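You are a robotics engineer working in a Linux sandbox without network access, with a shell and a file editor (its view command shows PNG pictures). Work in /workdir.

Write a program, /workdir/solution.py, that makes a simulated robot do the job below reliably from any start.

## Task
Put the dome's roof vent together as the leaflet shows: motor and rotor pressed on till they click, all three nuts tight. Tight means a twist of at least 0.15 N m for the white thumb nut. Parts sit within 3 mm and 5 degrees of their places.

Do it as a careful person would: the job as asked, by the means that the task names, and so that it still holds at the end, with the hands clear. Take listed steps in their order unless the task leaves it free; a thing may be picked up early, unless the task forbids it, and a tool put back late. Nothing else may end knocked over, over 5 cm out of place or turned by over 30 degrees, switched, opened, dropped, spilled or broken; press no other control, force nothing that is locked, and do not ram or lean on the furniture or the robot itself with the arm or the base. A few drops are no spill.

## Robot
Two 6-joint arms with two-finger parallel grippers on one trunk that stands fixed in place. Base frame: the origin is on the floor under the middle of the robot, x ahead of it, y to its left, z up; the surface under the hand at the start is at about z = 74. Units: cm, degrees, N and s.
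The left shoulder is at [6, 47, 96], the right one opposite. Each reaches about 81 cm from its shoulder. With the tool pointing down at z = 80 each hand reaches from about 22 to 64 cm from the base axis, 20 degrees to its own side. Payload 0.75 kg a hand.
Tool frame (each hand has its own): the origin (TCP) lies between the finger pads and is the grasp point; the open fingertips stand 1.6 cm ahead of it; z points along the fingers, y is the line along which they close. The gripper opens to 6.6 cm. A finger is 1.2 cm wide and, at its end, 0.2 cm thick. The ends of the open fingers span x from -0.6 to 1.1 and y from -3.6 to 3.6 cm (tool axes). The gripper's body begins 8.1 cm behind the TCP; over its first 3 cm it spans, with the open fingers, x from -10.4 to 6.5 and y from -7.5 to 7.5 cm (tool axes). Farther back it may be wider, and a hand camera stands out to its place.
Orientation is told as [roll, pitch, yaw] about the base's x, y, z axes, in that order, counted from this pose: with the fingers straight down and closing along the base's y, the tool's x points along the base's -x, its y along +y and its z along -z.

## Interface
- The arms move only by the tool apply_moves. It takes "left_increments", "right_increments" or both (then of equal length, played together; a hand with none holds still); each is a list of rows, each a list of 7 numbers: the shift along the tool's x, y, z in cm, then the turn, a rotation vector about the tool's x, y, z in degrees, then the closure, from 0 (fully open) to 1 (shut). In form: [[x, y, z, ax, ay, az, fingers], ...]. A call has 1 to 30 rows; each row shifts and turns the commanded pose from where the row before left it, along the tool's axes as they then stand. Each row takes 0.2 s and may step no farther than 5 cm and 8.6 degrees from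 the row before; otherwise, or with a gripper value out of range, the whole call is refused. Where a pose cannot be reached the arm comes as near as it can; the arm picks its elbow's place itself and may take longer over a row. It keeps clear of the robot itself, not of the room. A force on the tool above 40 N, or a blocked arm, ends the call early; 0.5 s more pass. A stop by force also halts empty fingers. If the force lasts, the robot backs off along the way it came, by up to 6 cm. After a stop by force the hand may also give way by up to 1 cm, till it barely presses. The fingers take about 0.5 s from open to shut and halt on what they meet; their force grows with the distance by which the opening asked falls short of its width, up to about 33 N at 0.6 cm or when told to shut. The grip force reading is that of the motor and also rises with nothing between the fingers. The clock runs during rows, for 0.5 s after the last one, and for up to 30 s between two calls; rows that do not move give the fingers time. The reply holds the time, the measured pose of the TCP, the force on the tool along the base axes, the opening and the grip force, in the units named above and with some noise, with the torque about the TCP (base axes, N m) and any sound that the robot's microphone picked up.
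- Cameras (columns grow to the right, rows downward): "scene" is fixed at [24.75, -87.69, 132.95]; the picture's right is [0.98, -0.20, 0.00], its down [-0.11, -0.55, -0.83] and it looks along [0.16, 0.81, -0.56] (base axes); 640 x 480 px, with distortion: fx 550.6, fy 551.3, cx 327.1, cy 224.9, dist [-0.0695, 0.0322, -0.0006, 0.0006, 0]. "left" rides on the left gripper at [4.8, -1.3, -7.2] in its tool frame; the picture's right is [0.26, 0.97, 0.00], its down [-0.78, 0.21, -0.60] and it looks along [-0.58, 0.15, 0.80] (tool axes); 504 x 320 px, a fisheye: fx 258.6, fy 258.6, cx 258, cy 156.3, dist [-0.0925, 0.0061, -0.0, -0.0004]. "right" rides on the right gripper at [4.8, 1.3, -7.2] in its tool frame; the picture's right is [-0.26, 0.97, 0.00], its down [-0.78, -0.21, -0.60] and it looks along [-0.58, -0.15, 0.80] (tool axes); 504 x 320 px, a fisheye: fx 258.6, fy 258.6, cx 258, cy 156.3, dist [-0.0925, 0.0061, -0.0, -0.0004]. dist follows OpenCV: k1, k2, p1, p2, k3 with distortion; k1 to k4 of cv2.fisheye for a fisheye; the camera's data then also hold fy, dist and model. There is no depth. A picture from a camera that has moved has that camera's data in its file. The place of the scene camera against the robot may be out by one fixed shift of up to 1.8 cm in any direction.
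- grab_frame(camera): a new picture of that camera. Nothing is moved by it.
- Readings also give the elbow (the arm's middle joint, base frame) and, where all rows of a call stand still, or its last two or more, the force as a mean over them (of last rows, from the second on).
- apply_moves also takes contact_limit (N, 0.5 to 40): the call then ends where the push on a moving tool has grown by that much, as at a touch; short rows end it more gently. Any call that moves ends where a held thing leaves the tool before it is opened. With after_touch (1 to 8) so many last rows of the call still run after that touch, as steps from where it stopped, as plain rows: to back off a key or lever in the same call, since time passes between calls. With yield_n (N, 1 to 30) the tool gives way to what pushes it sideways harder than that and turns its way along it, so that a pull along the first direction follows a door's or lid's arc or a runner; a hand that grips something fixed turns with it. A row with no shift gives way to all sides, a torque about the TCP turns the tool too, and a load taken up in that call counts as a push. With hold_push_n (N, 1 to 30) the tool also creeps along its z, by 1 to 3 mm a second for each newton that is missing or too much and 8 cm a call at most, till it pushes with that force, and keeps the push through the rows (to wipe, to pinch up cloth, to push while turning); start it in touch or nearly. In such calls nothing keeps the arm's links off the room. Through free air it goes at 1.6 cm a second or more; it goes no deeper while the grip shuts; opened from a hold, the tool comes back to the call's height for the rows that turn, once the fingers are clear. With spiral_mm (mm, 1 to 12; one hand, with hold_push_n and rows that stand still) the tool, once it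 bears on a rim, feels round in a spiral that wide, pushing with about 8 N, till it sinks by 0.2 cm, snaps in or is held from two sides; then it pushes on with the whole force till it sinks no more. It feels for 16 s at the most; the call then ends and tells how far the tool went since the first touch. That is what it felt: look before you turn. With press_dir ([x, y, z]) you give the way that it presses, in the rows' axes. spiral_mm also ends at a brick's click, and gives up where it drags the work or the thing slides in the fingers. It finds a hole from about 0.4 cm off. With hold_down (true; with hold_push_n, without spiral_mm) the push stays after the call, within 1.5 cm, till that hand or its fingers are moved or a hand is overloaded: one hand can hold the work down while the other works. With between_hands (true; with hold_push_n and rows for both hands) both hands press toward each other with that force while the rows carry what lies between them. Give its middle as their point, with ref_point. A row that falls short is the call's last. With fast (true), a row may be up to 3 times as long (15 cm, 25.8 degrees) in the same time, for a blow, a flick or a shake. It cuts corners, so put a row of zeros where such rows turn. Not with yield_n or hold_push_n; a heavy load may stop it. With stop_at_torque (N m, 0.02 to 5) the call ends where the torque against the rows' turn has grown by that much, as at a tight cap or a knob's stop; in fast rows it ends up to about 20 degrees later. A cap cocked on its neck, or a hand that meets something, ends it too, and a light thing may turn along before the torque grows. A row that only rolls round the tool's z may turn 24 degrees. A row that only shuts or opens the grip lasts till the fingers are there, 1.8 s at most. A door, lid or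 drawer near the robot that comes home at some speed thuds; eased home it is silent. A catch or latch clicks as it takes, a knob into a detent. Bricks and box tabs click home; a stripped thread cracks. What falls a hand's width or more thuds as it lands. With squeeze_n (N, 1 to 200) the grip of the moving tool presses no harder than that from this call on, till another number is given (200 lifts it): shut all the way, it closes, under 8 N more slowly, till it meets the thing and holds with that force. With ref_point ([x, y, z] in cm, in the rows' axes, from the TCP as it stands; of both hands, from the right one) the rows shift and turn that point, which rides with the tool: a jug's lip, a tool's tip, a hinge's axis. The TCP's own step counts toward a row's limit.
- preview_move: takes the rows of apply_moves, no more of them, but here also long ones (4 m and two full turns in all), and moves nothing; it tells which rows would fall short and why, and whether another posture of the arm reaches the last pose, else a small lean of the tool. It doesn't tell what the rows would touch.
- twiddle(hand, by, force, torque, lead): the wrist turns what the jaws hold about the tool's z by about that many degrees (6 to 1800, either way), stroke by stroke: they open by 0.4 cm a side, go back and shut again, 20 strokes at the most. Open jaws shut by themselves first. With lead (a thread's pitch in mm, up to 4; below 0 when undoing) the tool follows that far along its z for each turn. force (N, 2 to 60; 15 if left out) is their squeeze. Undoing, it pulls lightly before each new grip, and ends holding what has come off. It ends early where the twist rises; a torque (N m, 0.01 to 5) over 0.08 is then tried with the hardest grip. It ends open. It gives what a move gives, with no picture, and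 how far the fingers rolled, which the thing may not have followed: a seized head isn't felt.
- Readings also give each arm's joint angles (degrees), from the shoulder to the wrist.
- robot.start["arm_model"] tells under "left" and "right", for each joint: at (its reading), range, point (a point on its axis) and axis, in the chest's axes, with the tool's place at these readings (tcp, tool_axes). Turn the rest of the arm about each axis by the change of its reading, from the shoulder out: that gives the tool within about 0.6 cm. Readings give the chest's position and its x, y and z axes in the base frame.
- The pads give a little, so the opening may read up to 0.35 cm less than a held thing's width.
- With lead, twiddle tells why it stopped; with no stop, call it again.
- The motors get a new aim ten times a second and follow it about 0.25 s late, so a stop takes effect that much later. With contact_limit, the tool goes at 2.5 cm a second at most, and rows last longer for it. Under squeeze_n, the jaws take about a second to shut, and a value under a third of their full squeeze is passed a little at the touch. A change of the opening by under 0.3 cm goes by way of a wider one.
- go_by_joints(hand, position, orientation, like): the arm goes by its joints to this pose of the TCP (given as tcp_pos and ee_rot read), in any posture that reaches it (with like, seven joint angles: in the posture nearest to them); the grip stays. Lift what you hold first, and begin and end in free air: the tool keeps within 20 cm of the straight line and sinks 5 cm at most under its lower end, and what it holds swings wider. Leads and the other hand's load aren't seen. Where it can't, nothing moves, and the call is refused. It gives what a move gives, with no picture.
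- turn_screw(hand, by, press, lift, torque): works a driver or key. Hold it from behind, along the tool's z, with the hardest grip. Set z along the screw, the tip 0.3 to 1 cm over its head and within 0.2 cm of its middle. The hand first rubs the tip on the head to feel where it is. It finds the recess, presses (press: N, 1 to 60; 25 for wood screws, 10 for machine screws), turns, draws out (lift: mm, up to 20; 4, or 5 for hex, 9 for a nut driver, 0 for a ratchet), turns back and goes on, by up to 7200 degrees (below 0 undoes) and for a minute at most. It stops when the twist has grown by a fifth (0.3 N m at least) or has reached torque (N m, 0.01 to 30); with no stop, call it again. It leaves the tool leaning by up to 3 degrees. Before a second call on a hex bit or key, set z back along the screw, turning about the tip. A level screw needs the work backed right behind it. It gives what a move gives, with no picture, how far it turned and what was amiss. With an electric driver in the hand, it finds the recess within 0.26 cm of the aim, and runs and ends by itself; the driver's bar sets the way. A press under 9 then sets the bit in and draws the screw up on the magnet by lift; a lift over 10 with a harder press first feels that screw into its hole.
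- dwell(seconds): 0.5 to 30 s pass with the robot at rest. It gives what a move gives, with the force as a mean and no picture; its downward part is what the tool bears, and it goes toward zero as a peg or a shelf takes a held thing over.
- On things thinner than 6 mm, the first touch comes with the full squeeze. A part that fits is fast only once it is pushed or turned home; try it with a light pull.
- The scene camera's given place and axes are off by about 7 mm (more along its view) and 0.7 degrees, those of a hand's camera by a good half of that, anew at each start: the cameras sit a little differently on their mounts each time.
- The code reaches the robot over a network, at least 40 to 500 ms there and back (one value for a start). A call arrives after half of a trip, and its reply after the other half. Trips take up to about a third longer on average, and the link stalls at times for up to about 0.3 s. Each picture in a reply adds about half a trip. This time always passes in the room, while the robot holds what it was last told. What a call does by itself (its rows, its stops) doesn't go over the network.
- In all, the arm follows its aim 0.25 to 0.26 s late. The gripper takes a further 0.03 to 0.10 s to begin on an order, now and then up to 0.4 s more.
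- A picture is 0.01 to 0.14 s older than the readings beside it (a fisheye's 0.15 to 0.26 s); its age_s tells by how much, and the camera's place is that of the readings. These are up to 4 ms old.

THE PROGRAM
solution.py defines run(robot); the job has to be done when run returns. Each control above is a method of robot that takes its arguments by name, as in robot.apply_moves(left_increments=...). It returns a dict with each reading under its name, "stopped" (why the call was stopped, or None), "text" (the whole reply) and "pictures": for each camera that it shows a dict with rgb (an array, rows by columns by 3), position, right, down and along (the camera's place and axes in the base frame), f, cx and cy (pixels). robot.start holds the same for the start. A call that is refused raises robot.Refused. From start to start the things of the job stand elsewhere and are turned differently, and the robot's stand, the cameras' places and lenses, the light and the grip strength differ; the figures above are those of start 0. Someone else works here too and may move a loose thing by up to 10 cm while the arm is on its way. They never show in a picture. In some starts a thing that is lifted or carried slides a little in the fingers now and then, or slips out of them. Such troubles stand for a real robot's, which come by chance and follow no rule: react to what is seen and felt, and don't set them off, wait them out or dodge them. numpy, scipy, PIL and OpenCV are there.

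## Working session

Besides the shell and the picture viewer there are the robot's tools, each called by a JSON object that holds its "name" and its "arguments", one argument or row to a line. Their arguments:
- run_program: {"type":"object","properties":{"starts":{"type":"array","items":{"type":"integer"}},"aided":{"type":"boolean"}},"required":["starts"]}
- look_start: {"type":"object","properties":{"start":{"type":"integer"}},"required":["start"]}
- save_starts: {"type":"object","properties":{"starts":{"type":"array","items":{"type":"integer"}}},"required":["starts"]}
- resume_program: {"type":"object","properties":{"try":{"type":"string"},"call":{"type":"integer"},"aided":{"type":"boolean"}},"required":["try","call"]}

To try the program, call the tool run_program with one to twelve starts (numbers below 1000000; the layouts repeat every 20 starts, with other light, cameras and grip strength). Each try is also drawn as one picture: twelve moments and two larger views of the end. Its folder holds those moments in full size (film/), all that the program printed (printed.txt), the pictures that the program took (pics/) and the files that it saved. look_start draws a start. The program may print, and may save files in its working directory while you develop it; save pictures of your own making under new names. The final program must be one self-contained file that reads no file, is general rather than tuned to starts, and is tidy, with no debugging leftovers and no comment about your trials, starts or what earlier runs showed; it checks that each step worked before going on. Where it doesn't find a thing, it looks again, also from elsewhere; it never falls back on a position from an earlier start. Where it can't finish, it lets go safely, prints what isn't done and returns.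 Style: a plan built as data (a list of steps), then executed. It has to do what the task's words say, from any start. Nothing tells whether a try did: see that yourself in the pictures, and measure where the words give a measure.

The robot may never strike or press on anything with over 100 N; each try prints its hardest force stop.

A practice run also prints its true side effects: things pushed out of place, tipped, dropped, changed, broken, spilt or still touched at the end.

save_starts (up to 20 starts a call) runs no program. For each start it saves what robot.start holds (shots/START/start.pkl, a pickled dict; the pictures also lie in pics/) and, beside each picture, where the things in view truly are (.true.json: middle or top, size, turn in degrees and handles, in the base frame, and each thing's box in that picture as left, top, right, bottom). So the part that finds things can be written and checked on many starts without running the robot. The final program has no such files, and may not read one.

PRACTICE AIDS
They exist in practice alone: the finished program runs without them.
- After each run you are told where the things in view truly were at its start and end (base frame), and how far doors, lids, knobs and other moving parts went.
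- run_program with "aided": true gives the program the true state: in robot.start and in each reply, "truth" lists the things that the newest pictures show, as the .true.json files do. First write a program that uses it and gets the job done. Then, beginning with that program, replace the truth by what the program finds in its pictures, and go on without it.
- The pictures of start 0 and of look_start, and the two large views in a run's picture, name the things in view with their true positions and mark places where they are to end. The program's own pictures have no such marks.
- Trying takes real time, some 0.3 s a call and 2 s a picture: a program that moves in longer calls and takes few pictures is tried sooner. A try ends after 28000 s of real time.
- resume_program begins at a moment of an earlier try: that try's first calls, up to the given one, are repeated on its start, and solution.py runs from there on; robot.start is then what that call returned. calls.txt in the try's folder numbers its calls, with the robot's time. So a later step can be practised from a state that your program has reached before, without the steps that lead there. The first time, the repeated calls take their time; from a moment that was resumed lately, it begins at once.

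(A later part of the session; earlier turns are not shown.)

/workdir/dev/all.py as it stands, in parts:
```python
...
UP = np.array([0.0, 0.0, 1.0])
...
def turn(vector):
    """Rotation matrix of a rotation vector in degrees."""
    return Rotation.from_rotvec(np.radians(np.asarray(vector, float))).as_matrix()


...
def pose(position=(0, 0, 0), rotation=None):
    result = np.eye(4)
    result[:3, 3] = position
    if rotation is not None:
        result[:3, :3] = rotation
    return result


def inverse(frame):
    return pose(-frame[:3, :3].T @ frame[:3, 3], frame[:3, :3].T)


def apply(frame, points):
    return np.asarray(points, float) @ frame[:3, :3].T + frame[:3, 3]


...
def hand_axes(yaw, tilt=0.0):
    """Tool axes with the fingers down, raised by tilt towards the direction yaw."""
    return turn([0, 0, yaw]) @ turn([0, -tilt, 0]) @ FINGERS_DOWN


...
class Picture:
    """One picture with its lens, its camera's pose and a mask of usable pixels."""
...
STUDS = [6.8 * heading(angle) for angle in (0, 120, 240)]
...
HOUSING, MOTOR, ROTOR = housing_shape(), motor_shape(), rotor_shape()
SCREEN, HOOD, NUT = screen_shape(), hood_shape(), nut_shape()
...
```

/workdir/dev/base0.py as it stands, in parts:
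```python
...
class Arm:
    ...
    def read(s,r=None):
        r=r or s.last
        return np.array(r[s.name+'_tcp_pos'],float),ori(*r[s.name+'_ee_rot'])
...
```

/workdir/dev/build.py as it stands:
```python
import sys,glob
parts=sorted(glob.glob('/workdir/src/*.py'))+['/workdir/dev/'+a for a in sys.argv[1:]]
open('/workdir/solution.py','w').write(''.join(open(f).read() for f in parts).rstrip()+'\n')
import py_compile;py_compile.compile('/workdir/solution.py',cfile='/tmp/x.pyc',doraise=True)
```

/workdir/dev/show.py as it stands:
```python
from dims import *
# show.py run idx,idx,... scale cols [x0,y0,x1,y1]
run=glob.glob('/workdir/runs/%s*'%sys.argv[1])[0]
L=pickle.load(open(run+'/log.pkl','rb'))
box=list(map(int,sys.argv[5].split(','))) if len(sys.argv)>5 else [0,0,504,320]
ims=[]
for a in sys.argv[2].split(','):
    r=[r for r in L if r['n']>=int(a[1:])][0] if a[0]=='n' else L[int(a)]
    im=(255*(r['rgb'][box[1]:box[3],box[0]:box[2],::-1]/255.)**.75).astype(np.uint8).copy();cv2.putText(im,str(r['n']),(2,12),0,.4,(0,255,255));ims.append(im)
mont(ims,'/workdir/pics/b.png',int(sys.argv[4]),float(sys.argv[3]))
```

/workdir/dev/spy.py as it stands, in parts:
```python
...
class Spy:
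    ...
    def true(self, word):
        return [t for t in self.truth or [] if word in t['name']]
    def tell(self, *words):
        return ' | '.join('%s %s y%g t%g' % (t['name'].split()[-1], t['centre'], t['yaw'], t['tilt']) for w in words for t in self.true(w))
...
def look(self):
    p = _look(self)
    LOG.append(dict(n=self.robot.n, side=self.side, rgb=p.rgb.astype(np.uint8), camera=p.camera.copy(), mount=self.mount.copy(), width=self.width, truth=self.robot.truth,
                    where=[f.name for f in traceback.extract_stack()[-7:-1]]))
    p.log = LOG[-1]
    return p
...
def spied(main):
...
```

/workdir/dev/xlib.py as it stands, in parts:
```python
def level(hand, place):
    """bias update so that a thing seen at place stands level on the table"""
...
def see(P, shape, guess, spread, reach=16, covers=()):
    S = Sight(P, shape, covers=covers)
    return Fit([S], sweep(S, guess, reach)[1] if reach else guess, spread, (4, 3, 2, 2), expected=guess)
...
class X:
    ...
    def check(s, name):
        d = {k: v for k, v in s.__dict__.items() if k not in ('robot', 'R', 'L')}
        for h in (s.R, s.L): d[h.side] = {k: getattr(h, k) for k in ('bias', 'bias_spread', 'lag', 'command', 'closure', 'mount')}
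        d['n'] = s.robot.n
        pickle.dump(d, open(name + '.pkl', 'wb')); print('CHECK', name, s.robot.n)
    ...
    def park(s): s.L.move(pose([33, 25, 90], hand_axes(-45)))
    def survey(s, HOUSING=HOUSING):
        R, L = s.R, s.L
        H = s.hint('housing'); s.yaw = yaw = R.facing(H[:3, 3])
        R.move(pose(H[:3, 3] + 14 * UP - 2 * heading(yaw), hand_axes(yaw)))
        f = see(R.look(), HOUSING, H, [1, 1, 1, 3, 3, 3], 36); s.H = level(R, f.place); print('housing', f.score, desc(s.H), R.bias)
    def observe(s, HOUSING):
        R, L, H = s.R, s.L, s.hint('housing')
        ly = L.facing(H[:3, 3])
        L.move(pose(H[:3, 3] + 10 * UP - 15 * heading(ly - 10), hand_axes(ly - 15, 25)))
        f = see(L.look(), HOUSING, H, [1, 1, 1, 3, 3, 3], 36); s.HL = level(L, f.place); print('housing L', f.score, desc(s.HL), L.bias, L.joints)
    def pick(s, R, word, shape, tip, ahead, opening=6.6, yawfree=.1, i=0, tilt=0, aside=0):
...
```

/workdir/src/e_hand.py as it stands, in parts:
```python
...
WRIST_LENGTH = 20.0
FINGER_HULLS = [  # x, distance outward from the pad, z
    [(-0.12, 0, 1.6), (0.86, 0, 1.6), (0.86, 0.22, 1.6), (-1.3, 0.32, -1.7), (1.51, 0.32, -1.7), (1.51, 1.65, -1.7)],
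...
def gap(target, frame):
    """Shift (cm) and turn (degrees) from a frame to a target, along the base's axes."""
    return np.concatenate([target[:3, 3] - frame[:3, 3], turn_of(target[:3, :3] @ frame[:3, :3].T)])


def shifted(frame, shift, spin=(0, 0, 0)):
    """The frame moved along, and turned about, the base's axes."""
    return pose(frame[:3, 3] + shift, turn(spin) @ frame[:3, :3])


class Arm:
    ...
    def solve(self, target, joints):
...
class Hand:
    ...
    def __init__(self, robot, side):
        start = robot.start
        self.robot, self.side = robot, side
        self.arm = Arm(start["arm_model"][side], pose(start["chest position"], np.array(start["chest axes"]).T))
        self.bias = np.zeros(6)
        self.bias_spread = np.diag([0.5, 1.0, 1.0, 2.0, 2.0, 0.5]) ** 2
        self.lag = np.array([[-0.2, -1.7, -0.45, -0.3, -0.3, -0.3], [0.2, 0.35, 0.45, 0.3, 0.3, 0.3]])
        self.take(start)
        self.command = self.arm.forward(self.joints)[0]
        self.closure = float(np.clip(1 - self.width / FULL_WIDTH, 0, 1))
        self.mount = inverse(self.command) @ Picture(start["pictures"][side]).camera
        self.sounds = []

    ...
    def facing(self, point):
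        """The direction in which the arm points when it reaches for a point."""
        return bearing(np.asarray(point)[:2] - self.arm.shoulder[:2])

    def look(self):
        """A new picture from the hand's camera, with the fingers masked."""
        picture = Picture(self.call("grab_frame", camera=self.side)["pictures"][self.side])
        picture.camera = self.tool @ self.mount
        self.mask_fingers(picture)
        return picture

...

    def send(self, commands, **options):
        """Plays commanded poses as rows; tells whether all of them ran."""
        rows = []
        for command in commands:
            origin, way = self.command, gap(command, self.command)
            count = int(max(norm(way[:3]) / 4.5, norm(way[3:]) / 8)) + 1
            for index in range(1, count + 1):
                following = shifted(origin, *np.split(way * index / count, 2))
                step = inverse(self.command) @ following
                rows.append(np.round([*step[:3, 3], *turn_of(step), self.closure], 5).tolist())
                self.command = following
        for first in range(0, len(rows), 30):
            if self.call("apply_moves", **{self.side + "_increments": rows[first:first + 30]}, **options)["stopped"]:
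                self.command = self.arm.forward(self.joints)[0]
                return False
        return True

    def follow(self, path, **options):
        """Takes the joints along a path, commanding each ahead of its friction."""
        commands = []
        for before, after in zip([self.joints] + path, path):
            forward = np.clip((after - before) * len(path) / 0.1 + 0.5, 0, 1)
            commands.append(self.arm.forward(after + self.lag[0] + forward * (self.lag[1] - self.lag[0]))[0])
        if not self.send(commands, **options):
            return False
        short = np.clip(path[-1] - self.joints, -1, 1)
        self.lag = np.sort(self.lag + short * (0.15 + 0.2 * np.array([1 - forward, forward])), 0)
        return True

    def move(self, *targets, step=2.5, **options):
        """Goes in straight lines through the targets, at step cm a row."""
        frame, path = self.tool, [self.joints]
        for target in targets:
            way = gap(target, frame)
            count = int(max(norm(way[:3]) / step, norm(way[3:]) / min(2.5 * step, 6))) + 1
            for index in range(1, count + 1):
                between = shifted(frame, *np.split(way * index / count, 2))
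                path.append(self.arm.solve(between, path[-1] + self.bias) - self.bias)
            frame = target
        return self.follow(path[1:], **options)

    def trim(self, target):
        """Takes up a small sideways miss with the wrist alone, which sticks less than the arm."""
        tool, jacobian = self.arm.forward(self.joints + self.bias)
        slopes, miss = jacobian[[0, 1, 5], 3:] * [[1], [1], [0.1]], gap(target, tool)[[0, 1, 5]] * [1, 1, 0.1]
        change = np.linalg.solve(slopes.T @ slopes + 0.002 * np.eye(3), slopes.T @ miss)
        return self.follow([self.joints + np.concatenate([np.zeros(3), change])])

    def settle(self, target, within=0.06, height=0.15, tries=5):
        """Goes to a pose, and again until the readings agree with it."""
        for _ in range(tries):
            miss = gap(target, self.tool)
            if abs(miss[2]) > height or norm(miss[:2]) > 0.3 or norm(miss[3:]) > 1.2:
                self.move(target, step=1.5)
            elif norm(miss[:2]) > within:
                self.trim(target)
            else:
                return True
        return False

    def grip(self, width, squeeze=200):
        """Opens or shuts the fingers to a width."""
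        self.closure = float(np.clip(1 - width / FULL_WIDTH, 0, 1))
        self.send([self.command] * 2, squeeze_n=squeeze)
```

View /workdir/pics/b.png

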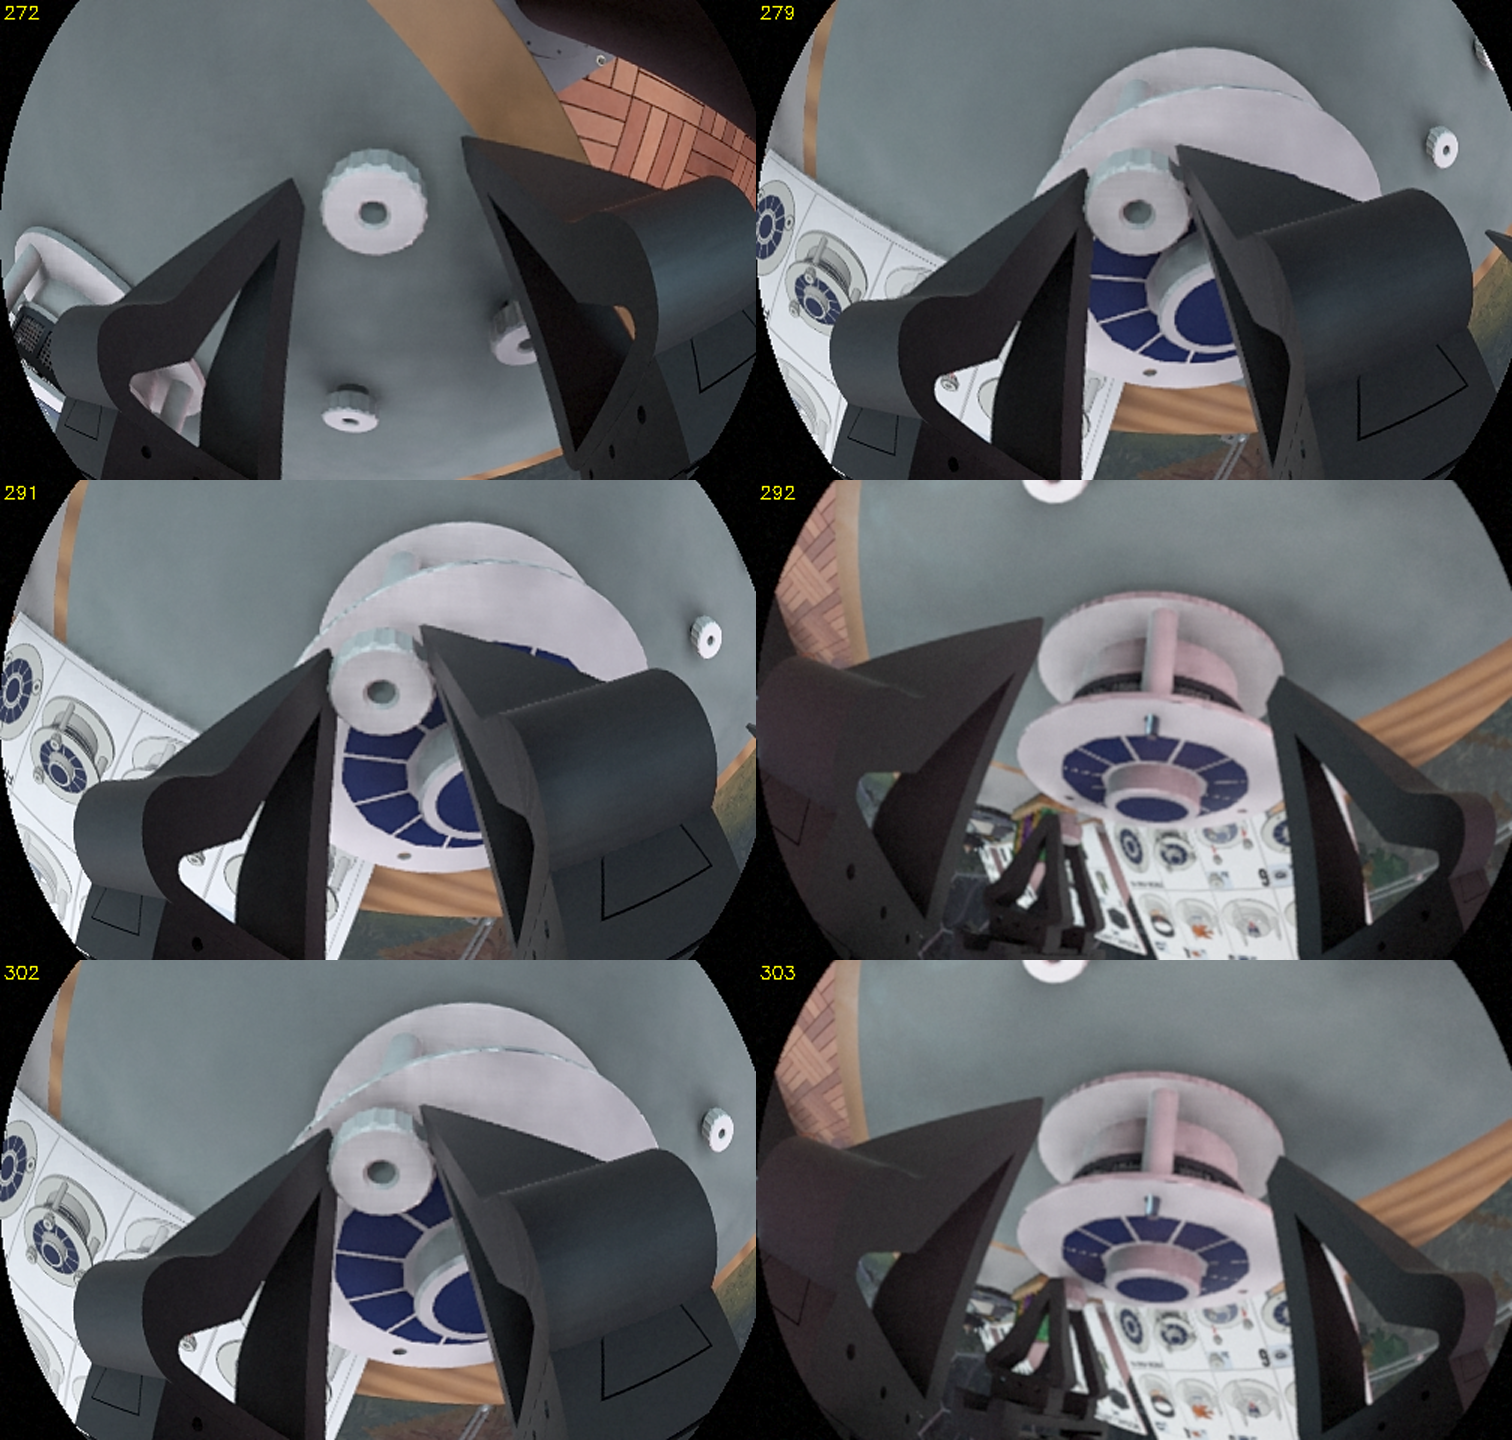

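```bash
cd /workdir; python3 - <<'E'
import pickle
s=pickle.load(open('shots/0/start.pkl','rb'))
print({k:v for k,v in s['pictures']['right'].items() if k!='rgb'})
print(s['arm_model']['right'])
print([k for k in s])
E
cat runs/017_start0/out.txt | cut -c1-200 | head -50
```

```text
{'position': array([ 32.58, -29.82, 111.9 ]), 'right': array([ 0.2529,  0.9674, -0.0093]), 'down': array([ 0.7827, -0.1989,  0.5898]), 'along': array([ 0.5687, -0.1565, -0.8075]), 'f': 258.6, 'cx': 258.0, 'cy': 156.3, 'fy': 258.6, 'dist': array([-0.0925,  0.0061, -0.    , -0.0004]), 'model': 'fisheye', 'age_s': 0.201}
{'at': [26.93, -1.17, 0.0, 94.0, -0.05, 87.89, 26.78], 'range': [[-175.0, 175.0], [-104.0, 70.0], [0.0, 0.0], [2.0, 178.0], [-175.0, 175.0], [-105.0, 126.0], [-175.0, 175.0]], 'point': [[6.0, -47.0, -4.81], [6.0, -47.0, 0.0], [6.0, -47.0, 0.0], [10.76, -44.58, 30.12], [28.57, -35.53, 29.13], [37.48, -31.01, 28.63], [37.36, -31.08, 18.16]], 'axis': [[0.0, 0.0, 1.0], [-0.4529, 0.8915, 0.0], [0.0, 0.0, 0.0], [-0.4529, 0.8915, 0.0], [0.8905, 0.4524, -0.0494], [-0.453, 0.8915, -0.001], [-0.0108, -0.0066, -0.9999]], 'slides': [False, False, False, False, False, False, False], 'tcp': [37.27, -31.14, 8.66], 'tool_axes': [[-0.9999, -0.0019, 0.0101], [-0.002, 1.0, -0.0066], [-0.01, -0.0066, -0.9999]]}
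['stopped', 'text', 't', 'left_tcp_pos', 'left_ee_rot', 'left_ft_force', 'left_torque', 'left_width', 'left_gripper_force', 'left_joint angles', 'left_elbow', 'right_tcp_pos', 'right_ee_rot', 'right_ft_force', 'right_torque', 'right_width', 'right_gripper_force', 'right_joint angles', 'right_elbow', 'chest position', 'chest axes', 'pictures', 'arm_model']
[38.13 42.21 63.73  0.01 74.1  -0.05]
[[-0.    1.07  0.  ]
 [-2.27 -0.    0.65]
 [ 4.2   0.    0.78]
 [-0.    0.   -0.  ]
 [-1.93 -0.   -1.43]
 [-0.    1.07  0.  ]]
A0 [-0.12  0.12 -0.27] [ 0.09  0.1  -0.73  0.1   0.62 -0.1 ] [ 0.17  0.19 -0.83  0.09  0.7  -0.05] [3.8 2.8 2.3] 8.9
A0 [-0.22  0.16 -0.34] [ 0.17  0.12 -0.89  0.    0.57  0.01] [ 0.17  0.19 -1.03 -0.01  0.6   0.05] [3.9 2.8 2.2] 11.9
A0 [-0.19  0.06 -0.21] [ 0.1   0.21 -0.8  -0.1   0.49  0.06] [ 0.17  0.19 -0.73 -0.11  0.4   0.15] [1.  0.3 2.5] 14.9
A0 [-0.23  0.06 -0.31] [ 0.1   0.16 -0.92 -0.1   0.55  0.17] [ 0.17  0.19 -1.03 -0.11  0.6   0.15] [1.6 1.2 2.4] 17.9
A0 [-0.19 -0.07 -0.27] [-0.04  0.17 -0.86 -0.1   0.58 -0.08] [ 0.07  0.19 -0.93 -0.21  0.6   0.05] [3.5 2.8 2.4] 20.9
A0 [-0.32  0.1  -0.37] [ 0.18  0.17 -1.05 -0.21  0.48  0.17] [ 0.17  0.19 -1.13 -0.21  0.6   0.25] [2.5 3.2 1.2] 23.9
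A0 [-0.1   0.06 -0.25] [ 0.14  0.23 -0.92 -0.21  0.89  0.23] [ 0.17  0.19 -0.93 -0.21  0.8   0.25] [0.3 0.7 1.9] 26.9
At [-0.13  0.14 -0.12] [ 0.19  0.21 -0.63 -0.1   0.42  0.35] [ 0.17  0.19 -0.63 -0.11  0.4   0.35] [-1.3  0.5  1. ] 29.9
At [-0.18  0.09 -0.19] [ 0.13  0.21 -0.77 -0.1   0.46  0.29] [ 0.17  0.29 -0.93 -0.11  0.5   0.35] [3.2 2.4 2.3] 32.9
At [-0.    0.14  0.13] [ 0.18  0.26 -0.21 -0.1   0.16  0.44] [ 0.17  0.29 -0.23 -0.11  0.2   0.45] [-2.3 -1.8 -0.1] 35.9
At [-0.15  0.15 -0.09] [ 0.08  0.21 -0.57  0.21  0.26  0.26] [ 0.17  0.29 -0.63  0.19  0.3   0.35] [3.8 3.2 2. ] 39.0
At [-0.17  0.1  -0.05] [ 0.18  0.27 -0.6  -0.21  0.23  0.47] [ 0.17  0.29 -0.53 -0.21  0.2   0.55] [3.8 3.5 1.6] 41.9
At [-0.19  0.14 -0.14] [ 0.19  0.26 -0.77 -0.1   0.4   0.15] [ 0.27  0.29 -0.73 -0.11  0.4   0.15] [-0.5  0.7  1.2] 44.9
At [-0.16  0.17 -0.06] [ 0.18  0.24 -0.57 -0.    0.23  0.31] [ 0.17  0.29 -0.53 -0.01  0.3   0.35] [3.7 1.7 0.8] 47.9
A1 [-0.19  0.32 -0.32] [ 0.46  0.23 -1.07 -0.31  0.84  0.67] [ 0.47  0.29 -1.13 -0.31  0.8   0.75] [3.1 3.8 3. ] 49.3
A1 [-0.16  0.18 -0.35] [ 0.2   0.22 -1.09  0.    0.98  0.43] [ 0.17  0.29 -1.13 -0.01  1.    0.45] [4.  2.2 2.6] 50.6
A1 [-0.21  0.06 -0.27] [ 0.1   0.24 -0.97 -0.1   0.64  0.46] [ 0.17  0.29 -1.03 -0.11  0.7   0.45] [3.6 2.7 2.6] 52.0
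A1 [-0.26  0.24 -0.28] [ 0.29  0.19 -0.9  -0.1   0.41  0.15] [ 0.27  0.29 -1.03 -0.11  0.5   0.15] [2.6 2.9 3.4] 53.4
A1 [-0.07  0.09 -0.04] [ 0.13  0.29 -0.61 -0.1   0.53  0.09] [ 0.17  0.29 -0.53 -0.11  0.5   0.05] [3.9 3.6 2.1] 54.8
A1 [-0.12  0.16 -0.23] [ 0.09  0.22 -0.85  0.21  0.74 -0.03] [ 0.17  0.29 -0.93  0.19  0.7  -0.05] [3.5 3.3 1.4] 56.2
A1 [-0.36  0.36 -0.54] [ 0.38  0.24 -1.51 -0.    0.97  0.31] [ 0.37  0.29 -1.53 -0.01  1.    0.35] [2.2 2.5 2. ] 57.7
E [ 0.42  0.31 -0.13] [ 0.33 -0.64  0.92  0.    0.21  0.26] [ 0.37 -0.61  0.97 -0.01  0.2   0.35] [-9.3 -6.7 -0.3] 59.6
E [ 0.15  0.1  -0.11] [ 0.03 -0.02 -0.17  0.21  0.7  -0.09] [ 0.07 -0.01 -0.13  0.19  0.7   0.05] [-9.  -6.5  0.9] 61.7
E [ 0.26  0.13 -0.03] [ 0.1  -0.29  0.47  0.1   0.22  0.  ] [ 0.07 -0.21  0.37  0.09  0.3   0.05] [-8.9 -6.2  0.4] 63.7
E [ 0.13  0.1  -0.11] [ 0.19 -0.06 -0.11 -0.21  0.57  0.28] [ 0.17 -0.01 -0.03 -0.21  0.5   0.35] [-8.8 -5.5 -0.7] 65.8
E [ 0.29  0.21 -0.12] [ 0.19 -0.34  0.39  0.11  0.45  0.2 ] [ 0.27 -0.31  0.37  0.09  0.5   0.25] [-9.6 -7.   0.4] 67.8
E [ 0.25  0.36 -0.09] [ 0.39 -0.31  0.39  0.    0.32  0.42] [ 0.37 -0.31  0.47 -0.01  0.2   0.35] [-9.  -6.5 -0.1] 69.8
E [ 0.28  0.34 -0.03] [ 0.25 -0.26  0.43  0.31  0.33  0.1 ] [ 0.27 -0.21  0.37  0.29  0.4   0.15] [-8.6 -6.7  0. ] 71.8
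E- [-0.2   0.27 -0.49] [ 0.25 -0.18 -0.64  0.1   0.42  0.15] [ 0.27 -0.11 -0.63  0.09  0.4   0.25] [2.  1.9 3. ] 73.8
E- [-0.2   0.15 -0.78] [ 0.16 -0.44 -0.73 -0.    0.67  0.1 ] [ 0.17 -0.41 -0.83 -0.01  0.7   0.15] [2.9 1.8 3.4] 75.9
E- [-0.13  0.22 -0.57] [ 0.27 -0.46 -0.28 -0.11  0.24  0.33] [ 0.27 -0.41 -0.33 -0.11  0.3   0.35] [1.8 1.8 2.9] 77.9
E- [-0.15  0.29 -0.39] [ 0.27 -0.06 -0.66  0.1   0.52  0.18] [ 0.37 -0.01 -0.73  0.09  0.5   0.25] [2.1 2.3 2.9] 79.8
E- [-0.29  0.43 -0.41] [ 0.54  0.09 -0.98 -0.21  0.49  0.63] [ 0.57  0.19 -1.13 -0.21  0.5   0.65] [-0.4  0.4  2. ] 81.8
E- [-0.19  0.49 -0.24] [ 0.48 -0.03 -0.41  0.1   0.05  0.59] [ 0.47 -0.01 -0.43  0.09  0.    0.55] [-2.5 -2.   0.8] 83.9
E- [-0.18  0.38 -0.47] [ 0.37 -0.12 -0.71  0.1   0.53  0.37] [ 0.37 -0.11 -0.63  0.09  0.5   0.45] [0.6 0.7 2.5] 85.9
```

```bash
cd /workdir; python3 - <<'E'
s=open('src/e_hand.py').read()
s=s.replace('''        self.lag = np.array([[-0.2, -1.7, -0.45, -0.3, -0.3, -0.3], [0.2, 0.35, 0.45, 0.3, 0.3, 0.3]])
''','''        self.lag = USUAL_LAG
''')
s=s.replace('''FINGER_HULLS = [''','''USUAL_LAG = np.array([[-0.2, -1.7, -0.45, -0.3, -0.35, -0.3], [0.2, 0.2, 0.55, 0.3, 0.3, 0.3]])
FINGER_HULLS = [''')
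s=s.replace('''        self.mount = inverse(self.command) @ Picture(start["pictures"][side]).camera
''','''        self.mount = self.given_mount = inverse(self.command) @ Picture(start["pictures"][side]).camera
''')
s=s.replace('''        picture.camera = self.tool @ self.mount
''','''        self.joints = self.arm.solve(picture.camera @ inverse(self.given_mount), self.joints)
        picture.camera = self.tool @ self.mount
''')
a=s.index('    def follow(');b=s.index('    def move(')
s=s[:a]+'''    def follow(self, path, free=True, **options):
        """Takes the joints along a path, commanding each ahead of its friction."""
        commands = []
        for before, after in zip([self.joints] + path, path):
            forward = np.clip((after - before) * len(path) / 0.1 + 0.5, 0, 1)
            commands.append(self.arm.forward(after + self.lag[0] + forward * (self.lag[1] - self.lag[0]))[0])
        if not self.send(commands, **options):
            return False
        if free:
            short = np.clip(path[-1] - self.joints, -1, 1)
            learnt = self.lag + short * (0.1 + 0.2 * np.array([1 - forward, forward]))
            self.lag = np.sort(np.clip(learnt, USUAL_LAG - 1.2, USUAL_LAG + 1.2), 0)
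        return True

'''+s[b:]
a=s.index('    def trim(');b=s.index('    def settle(')
s=s[:a]+'''    def trim(self, target, rise=0.0, rows=1, **options):
        """Takes up a small sideways miss with the wrist, which sticks less, while the arm only rises or sinks."""
        joints = self.arm.solve(shifted(self.tool, rise * UP), self.joints + self.bias)
        tool, jacobian = self.arm.forward(joints)
        slopes, miss = jacobian[[0, 1, 5], 3:] * [[1], [1], [0.1]], gap(target, tool)[[0, 1, 5]] * [1, 1, 0.1]
        wrist = np.concatenate([np.zeros(3), np.linalg.solve(slopes.T @ slopes + 0.002 * np.eye(3), slopes.T @ miss)])
        return self.follow(list(np.linspace(self.joints, joints - self.bias, rows + 1)[1:] + wrist), **options)

'''+s[b:]
open('src/e_hand.py','w').write(s)
E
cat > dev/x11.py <<'E'
def main(robot):
    s = X(robot); R, L = s.R, s.L
    i = int(np.argmin([t['centre'][1] for t in robot.true('nut')]))
    s.park(); s.survey(); robot.grab_frame(camera='scene')
    i = int(np.argmin([t['centre'][1] for t in robot.true('nut')]))
    s.pick(R, 'nut', NUT, 0.45, 0, 4.5, i=i)
    k = 2
    def over(z):
        p = apply(s.H, STUDS[k] + z * UP); T = pose(p, hand_axes(R.facing(p) + 165)); return shifted(T, -T[:3, :3] @ s.G[:3, 3])
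    R.move(shifted(over(12), 0, [0, 0, -80]), over(11), over(9)); s.observe(HOUSING); print(R.joints)
    def nut(): return [(t['centre'], t['yaw'], t['tilt']) for t in robot.true('nut') if t['centre'][2] > 77]
    def watch(tag):
        P = R.look(); f = see(P, NUT, R.tool @ s.G, [.3, .3, .3, 2, 2, .1], 6); s.G = G = inverse(R.tool) @ f.place
        g = see(P, HOUSING, s.H, [1, 1, 1, 2, 2, 3], 16, [(NUT, f.place)]); rel = inverse(g.place @ pose(STUDS[k])) @ f.place
        print(tag, robot.n, round(f.score, 2), G[:3, 3], G[:3, 2], round(g.score, 2), rel[:3, 3], rel[:3, 2], nut(), robot.tell('housing')); s.H = level(R, g.place)
        return rel
    for z in (8.3, 8.0, 7.9):
        watch(z); print(R.settle(over(z), .04), gap(over(z), R.tool))
    watch('over'); L.look()
    s.check('nut_over')
    for peck in range(5):
        T = over(6.9); R.trim(T, gap(T, R.tool)[2], 5, free=False); rel = watch('peck'); print(R.force); L.look()
        if rel[2, 3] < 7.25: break
        R.move(over(8.3)); watch('up'); R.settle(over(7.9), .04)
    s.check('nut_on')
    R.send([R.command @ pose([0, 0, .1 * (j + 1) / 15], turn([0, 0, 22 * (j + 1)])) for j in range(15)]); watch('turned'); L.look(); print(R.joints, R.force, R.torque)
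    s.check('turned')
    R.grip(3.3); watch('open'); L.look()
run = spied(main)
E
python3 - <<'E'
s=open('/workdir/src/e_hand.py').read()
print(s[s.index('    def send'):s.index('    def follow')])
E
python3 dev/build.py spy.py xlib.py x11.py
```

```text
    def send(self, commands, **options):
        """Plays commanded poses as rows; tells whether all of them ran."""
        rows = []
        for command in commands:
            origin, way = self.command, gap(command, self.command)
            count = int(max(norm(way[:3]) / 4.5, norm(way[3:]) / 8)) + 1
            for index in range(1, count + 1):
                following = shifted(origin, *np.split(way * index / count, 2))
                step = inverse(self.command) @ following
                rows.append(np.round([*step[:3, 3], *turn_of(step), self.closure], 5).tolist())
                self.command = following
        for first in range(0, len(rows), 30):
            if self.call("apply_moves", **{self.side + "_increments": rows[first:first + 30]}, **options)["stopped"]:
                self.command = self.arm.forward(self.joints)[0]
                return False
        return True
```

{"name": "run_program", "arguments": {
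  "starts": [0,1],
  "aided": true
}}

```text
start 0: the program ran to its end; ended at 65 s after 51 calls; force stops 0; side effects: none; picture: runs/018_start0/film.png
truly, at the start (base frame, cm): vent housing middle [48.2, -14.2, 77.8], turned -90.0 degrees; insect screen middle [51.8, -35.2, 75.4], turned -86.0 degrees; solar hood middle [50.7, 5.8, 75.0], turned -90.0 degrees; fan motor middle [29.8, -17.8, 75.7], turned -105.0 degrees; fan rotor middle [36.7, -31.1, 75.0], turned -90.0 degrees; white thumb nut middle [29.5, 3.2, 74.8], turned -123.0 degrees; white thumb nut middle [28.7, -9.0, 74.8], turned -67.0 degrees; white thumb nut middle [34.9, -5.3, 74.8], turned -82.0 degrees; brass post middle [35.7, -59.2, 79.8], turned -90.0 degrees; brass post middle [40.7, -59.2, 79.8], turned -90.0 degrees; green mosaic pane middle [54.7, -52.9, 79.4], turned 0.0 degrees; yellow mosaic pane middle [54.7, -56.5, 79.4], turned 0.0 degrees; vent leaflet middle [72.0, -31.2, 87.3], turned -90.0 degrees; brass post middle [35.7, -64.2, 79.8], turned -90.0 degrees; brass post middle [40.7, -64.2, 79.8], turned -90.0 degrees; purple mosaic pane middle [54.7, -60.1, 79.4], turned 0.0 degrees
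truly, at the end (base frame, cm): vent housing middle [48.3, -14.1, 77.8], turned -90.0 degrees; insect screen middle [51.8, -35.2, 75.4], turned -86.0 degrees; solar hood middle [50.7, 5.8, 75.0], turned -90.0 degrees; fan motor middle [29.8, -17.8, 75.7], turned -105.0 degrees; fan rotor middle [36.7, -31.1, 75.0], turned -90.0 degrees; white thumb nut middle [29.5, 3.2, 74.8], turned -123.0 degrees; white thumb nut middle [45.0, -20.0, 82.0], turned 128.0 degrees; white thumb nut middle [34.9, -5.3, 74.8], turned -82.0 degrees; vent leaflet middle [72.0, -31.2, 87.3], turned -90.0 degrees; green mosaic pane middle [54.7, -52.9, 79.4], turned 0.0 degrees; yellow mosaic pane middle [54.7, -56.5, 79.4], turned 0.0 degrees; brass post middle [40.7, -59.2, 79.8], turned -90.0 degrees; brass post middle [35.7, -59.2, 79.8], turned -90.0 degrees; purple mosaic pane middle [54.7, -60.1, 79.4], turned 0.0 degrees; pane holder middle [54.7, -61.7, 74.9], turned -90.0 degrees; purple mosaic pane middle [54.7, -63.7, 79.4], turned 0.0 degrees
truly, parts that move: dome door turns from 0 (shut) to 95 (open) degrees: 0 at the start, 0 to 0 on the way, 0 at the end
CHECK turned 48
open 50 0.47 [-0.1   0.05  1.86] [ 0.06 -0.02 -1.  ] 0.86 [ 0.08 -0.    7.25] [0.03 0.06 1.  ] [([45.0, -20.0, 82.0], 128.0, 0)] housing [48.3, -14.1, 77.8] y-90 t0

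start 1: the program ran to its end; ended at 56 s after 50 calls; force stops 0; side effects: none; picture: runs/018_start1/film.png
truly, at the start (base frame, cm): vent housing middle [48.2, -14.2, 77.8], turned -90.0 degrees; insect screen middle [49.8, -37.2, 75.4], turned -58.0 degrees; solar hood middle [50.7, 5.8, 75.0], turned -90.0 degrees; fan motor middle [30.2, -18.9, 75.7], turned -105.0 degrees; fan rotor middle [34.1, -29.2, 75.0], turned -83.0 degrees; white thumb nut middle [27.8, -2.6, 74.8], turned -61.0 degrees; white thumb nut middle [28.6, -9.8, 74.8], turned -63.0 degrees; white thumb nut middle [36.7, -2.0, 74.8], turned -111.0 degrees; brass post middle [35.7, -59.2, 79.8], turned -90.0 degrees; brass post middle [40.7, -59.2, 79.8], turned -90.0 degrees; green mosaic pane middle [54.7, -52.9, 79.4], turned 0.0 degrees; yellow mosaic pane middle [54.7, -56.5, 79.4], turned 0.0 degrees; brass post middle [35.7, -64.2, 79.8], turned -90.0 degrees; brass post middle [40.7, -64.2, 79.8], turned -90.0 degrees; purple mosaic pane middle [54.7, -60.1, 79.4], turned 0.0 degrees; post holder middle [38.2, -64.2, 74.9], turned -90.0 degrees
truly, at the end (base frame, cm): vent housing middle [48.1, -14.4, 77.8], turned -91.0 degrees; insect screen middle [49.8, -37.2, 75.4], turned -58.0 degrees; solar hood middle [50.7, 5.8, 75.0], turned -90.0 degrees; fan motor middle [30.2, -18.9, 75.7], turned -105.0 degrees; fan rotor middle [34.1, -29.2, 75.0], turned -83.0 degrees; white thumb nut middle [27.8, -2.6, 74.8], turned -61.0 degrees; white thumb nut middle [44.6, -20.2, 82.0], turned 121.0 degrees; white thumb nut middle [36.7, -2.0, 74.8], turned -111.0 degrees; vent leaflet middle [72.0, -31.2, 87.3], turned -90.0 degrees; green mosaic pane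 middle [54.7, -52.9, 79.4], turned 0.0 degrees; yellow mosaic pane middle [54.7, -56.5, 79.4], turned 0.0 degrees; brass post middle [40.7, -59.2, 79.8], turned -90.0 degrees; brass post middle [35.7, -59.2, 79.8], turned -90.0 degrees; purple mosaic pane middle [54.7, -60.1, 79.4], turned 0.0 degrees; pane holder middle [54.7, -61.7, 74.9], turned -90.0 degrees; brass post middle [40.7, -64.2, 79.8], turned -90.0 degrees
CHECK turned 47
open 49 0.65 [0.17 0.02 1.52] [ 0.01 -0.   -1.  ] 0.83 [ 0.   -0.03  7.09] [0.03 0.03 1.  ] [([44.6, -20.2, 82.0], 121.0, 0)] housing [48.1, -14.4, 77.8] y-91 t0
```

```bash
cd /workdir/dev; cat ../runs/018_start0/out.txt ../runs/018_start1/out.txt| cut -c1-220; tail -8 ../runs/018_start0/moves.txt | cut -c1-220; python3 show.py 018_start0 -8,-7,-6,-5,-4,-3,-2,-1 1.5 2
```

```text
True [ 4.57  1.41 -7.65]
True [ 4.63 -1.18 -7.16]
housing 0.8167928713272141 [ 48.12 -13.57  74.04] [-0.05  0.   -1.17] [ 0.   -0.03 -0.12  2.5  -0.92 -0.  ]
nut 0.8981313665561619 [28.51 -8.53 74.02] [ 0.2  -0.46 23.  ] nut [29.5, 3.2, 74.8] y-123 t0 | nut [28.7, -9.0, 74.8] y-67 t0 | nut [34.9, -5.3, 74.8] y-82 t0
False [-0.04  0.03 -0.1   0.43 -0.09  0.04]
nut 0.9011719798064266 [28.48 -8.53 74.04] [ 0.1  -0.69 23.  ] nut [29.5, 3.2, 74.8] y-123 t0 | nut [28.7, -9.0, 74.8] y-67 t0 | nut [34.9, -5.3, 74.8] y-82 t0
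True [-0.02  0.01 -0.06 -0.23  0.16  0.06]
nut 0.8623978554425852 [28.44 -8.53 73.98] [ 0.33 -0.17 23.  ] nut [29.5, 3.2, 74.8] y-123 t0 | nut [28.7, -9.0, 74.8] y-67 t0 | nut [34.9, -5.3, 74.8] y-82 t0
True [-0.01  0.09  0.02  0.88 -0.1  -0.34]
before 0.8739741841548969 [-0.24  0.14  2.  ] [-56.06 169.85  -1.98]
held 0.8464401689761347 [-0.24 -0.02  1.98] [ 0.02 -0.   -1.  ] 2.31 nut [29.5, 3.2, 74.8] y-123 t0 | nut [28.8, -9.1, 74.9] y-66 t1 | nut [34.9, -5.3, 74.8] y-82 t0
housing L 0.6625240922344583 [ 47.22 -14.04  74.05] [-0.09 -0.02  1.5 ] [ 0.   -0.11  0.37 -0.62  3.46  0.02] [ 50.35  40.45  74.06  12.79  41.97 -27.8 ]
[  35.56   31.72   84.93   -2.16   64.23 -164.93]
8.3 25 0.69 [-0.1   0.02  1.91] [ 0.06  0.   -1.  ] 0.76 [-0.08  0.05  8.95] [0.07 0.02 1.  ] [([44.6, -20.0, 83.7], 99.0, 5)] housing [48.2, -14.2, 77.8] y-90 t0
False [-0.01 -0.03 -0.04  0.03  0.16 -0.02]
8.0 31 0.68 [-0.14  0.02  1.93] [ 0.09 -0.   -1.  ] 0.76 [0.11 0.03 8.34] [0.08 0.04 1.  ] [([44.8, -20.0, 83.1], 99.0, 4)] housing [48.2, -14.2, 77.8] y-90 t0
False [-0.   -0.15  0.13 -0.25  0.02  0.01]
7.9 37 0.68 [-0.13  0.04  1.9 ] [ 0.09 -0.01 -1.  ] 0.78 [0.12 0.18 7.88] [0.08 0.04 1.  ] [([44.8, -19.9, 82.6], 99.0, 4)] housing [48.2, -14.2, 77.8] y-90 t0
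True [-0.01 -0.    0.04  0.11 -0.13  0.2 ]
over 40 0.71 [-0.18  0.04  1.95] [ 0.1  -0.01 -0.99] 0.77 [ 0.08 -0.01  7.84] [0.09 0.05 0.99] [([44.8, -20.0, 82.7], 99.0, 4)] housing [48.2, -14.2, 77.8] y-90 t0
CHECK nut_over 41
peck 43 0.69 [-0.23  0.03  2.06] [ 0.07 -0.02 -1.  ] 0.8 [-0.06 -0.06  7.17] [0.06 0.04 1.  ] [([44.9, -20.1, 82.1], 98.0, 0)] housing [48.3, -14.2, 77.8] y-90 t0
[-7.9 -6.8  9.1]
CHECK nut_on 44
turned 47 0.55 [-0.18  0.03  1.96] [ 0.06 -0.01 -1.  ] 0.86 [ 0.01 -0.06  7.14] [0.04 0.06 1.  ] [([45.0, -20.0, 82.0], 128.0, 0)] housing [48.3, -14.1, 77.8] y-90 t0
[ 35.4   33.94  85.    -2.42  61.76 164.1 ] [ 0.  -0.8  9.2] [-0.16  0.33 -0.02]
CHECK turned 48
open 50 0.47 [-0.1   0.05  1.86] [ 0.06 -0.02 -1.  ] 0.86 [ 0.08 -0.    7.25] [0.03 0.06 1.  ] [([45.0, -20.0, 82.0], 128.0, 0)] housing [48.3, -14.1, 77.8] y-90 t0
True [ 4.79  1.41 -7.31]
True [ 4.97 -1.76 -7.4 ]
housing 0.7051170613099241 [ 48.44 -14.67  74.01] [ 0.01  0.01 -0.75] [ 0.   -0.06 -0.04 -1.04 -0.06  0.  ]
nut 0.910438601314516 [ 28.93 -10.35  73.9 ] [ 0.01 -0.69 27.  ] nut [27.8, -2.6, 74.8] y-61 t0 | nut [28.6, -9.8, 74.8] y-63 t0 | nut [36.7, -2.0, 74.8] y-111 t0
True [-0.04  0.04  0.03  0.16  0.35  0.03]
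nut 0.9025969373019105 [ 28.98 -10.34  73.91] [ 0.21 -0.82 27.  ] nut [27.8, -2.6, 74.8] y-61 t0 | nut [28.6, -9.8, 74.8] y-63 t0 | nut [36.7, -2.0, 74.8] y-111 t0
True [-0.08 -0.03 -0.07  0.06  0.38  0.  ]
nut 0.868827203949698 [ 28.98 -10.31  73.87] [ 0.39 -0.29 27.  ] nut [27.8, -2.6, 74.8] y-61 t0 | nut [28.6, -9.8, 74.8] y-63 t0 | nut [36.7, -2.0, 74.8] y-111 t0
True [-0.04 -0.09 -0.07 -0.04  0.41 -0.02]
before 0.8495098706249609 [0.07 0.09 2.09] [  49.27 -173.04    0.97]
held 0.831724232250936 [0.14 0.01 1.96] [-0.01  0.   -1.  ] 2.35 nut [27.8, -2.6, 74.8] y-61 t0 | nut [28.6, -9.9, 74.9] y-63 t1 | nut [36.7, -2.0, 74.8] y-111 t0
housing L 0.673814016896911 [ 49.06 -12.8   74.04] [-0.02  0.1   2.25] [ 0.    0.1   0.22 -4.18  0.91 -0.1 ] [ 50.3   40.31  74.16  12.82  42.18 -28.08]
[  34.18   30.34   87.1     1.35   62.38 -165.09]
8.3 21 0.71 [0.14 0.01 1.94] [ 0.  0. -1.] 0.79 [-0.04 -0.12  8.97] [0.01 0.   1.  ] [([44.6, -20.2, 83.8], 78.0, 0)] housing [48.2, -14.2, 77.8] y-90 t0
False [ 0.03  0.05  0.04 -0.06 -0.23 -0.25]
8.0 27 0.67 [0.15 0.01 1.94] [ 0. -0. -1.] 0.79 [ 0.1  -0.01  8.29] [0. 0. 1.] [([44.8, -20.1, 83.1], 78.0, 0)] housing [48.2, -14.2, 77.8] y-90 t0
False [-0.03  0.06 -0.05  0.06  0.12  0.11]
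7.9 33 0.66 [0.14 0.01 1.94] [ 0.01 -0.   -1.  ] 0.79 [ 0.13 -0.05  8.04] [0. 0. 1.] [([44.8, -20.1, 82.9], 78.0, 0)] housing [48.2, -14.2, 77.8] y-90 t0
False [-0.08 -0.03 -0.11  0.18  0.01  0.2 ]
over 39 0.69 [0.11 0.   1.97] [ 0.01  0.   -1.  ] 0.77 [0.29 0.1  7.99] [0.01 0.01 1.  ] [([44.8, -20.1, 82.8], 78.0, 0)] housing [48.2, -14.2, 77.8] y-90 t0
CHECK nut_over 40
peck 42 0.7 [ 0.17 -0.    2.02] [-0.  0. -1.] 0.79 [-0.01 -0.04  7.18] [0.02 0.02 1.  ] [([44.7, -20.2, 82.1], 82.0, 0)] housing [48.1, -14.3, 77.8] y-90 t0
[-3.  -2.2  8.3]
CHECK nut_on 43
turned 46 0.62 [ 0.2  -0.01  1.87] [ 0.  0. -1.] 0.82 [ 0.03 -0.01  7.16] [0.03 0.03 1.  ] [([44.6, -20.2, 82.0], 122.0, 0)] housing [48.1, -14.4, 77.8] y-91 t0
[ 34.12  33.19  86.62   0.97  61.79 164.65] [-6.6 -5.3 12.7] [ 0.   -0.12  0.08]
CHECK turned 47
open 49 0.65 [0.17 0.02 1.52] [ 0.01 -0.   -1.  ] 0.83 [ 0.   -0.03  7.09] [0.03 0.03 1.  ] [([44.6, -20.2, 82.0], 121.0, 0)] housing [48.1, -14.4, 77.8] y-91 t0
35 43.1 apply_m r {'right_increments': 1} [45.32, -19.93, 83.73] [2.6, 0.7, -158.0] F [4.4, 3.7, -0.8] T [-0.05, 0.13, -0.02] w 2.28 33.1 
36 44.2 apply_m r {'right_increments': 1} [45.08, -19.91, 83.74] [2.3, 0.1, -158.1] F [3.0, 2.0, -1.1] T [0.1, -0.18, 0.01] w 2.28 33.0 
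38 45.6 apply_m r {'right_increments': 1} [44.95, -20.19, 83.75] [2.8, -0.6, -158.0] F [-1.3, -0.3, -1.0] T [0.11, -0.02, -0.01] w 2.28 33.6 
39 46.5 apply_m r {'right_increments': 1} [45.08, -20.07, 83.74] [2.6, -0.1, -158.3] F [1.4, 0.6, 0.1] T [-0.2, 0.13, 0.0] w 2.28 33.4 
42 49.2 apply_m r {'right_increments': 5} [45.16, -20.12, 83.18] [2.3, -0.1, -158.2] F [-7.9, -6.8, 9.1] T [0.3, -0.07, -0.08] w 2.28 33.3 
45 56.8 apply_m r {'right_increments': 30} [45.0, -20.09, 83.12] [-2.3, -1.2, -17.3] F [-8.6, -6.0, 9.8] T [0.0, 0.05, 0.02] w 2.28 33.6 
46 60.6 apply_m r {'right_increments': 15} [45.16, -20.02, 83.06] [1.9, -1.3, -127.4] F [0.0, -0.8, 9.2] T [-0.16, 0.33, -0.02] w 2.28 32.7 
49 64.1 apply_m r {'right_increments': 2, 'squeeze_n': 200} [45.16, -20.02, 83.06] [1.9, -1.3, -127.6] F [1.1, 0.4, 0.7] T [-0.05, 0.11, -0.02] w 3.27 0.0 
```

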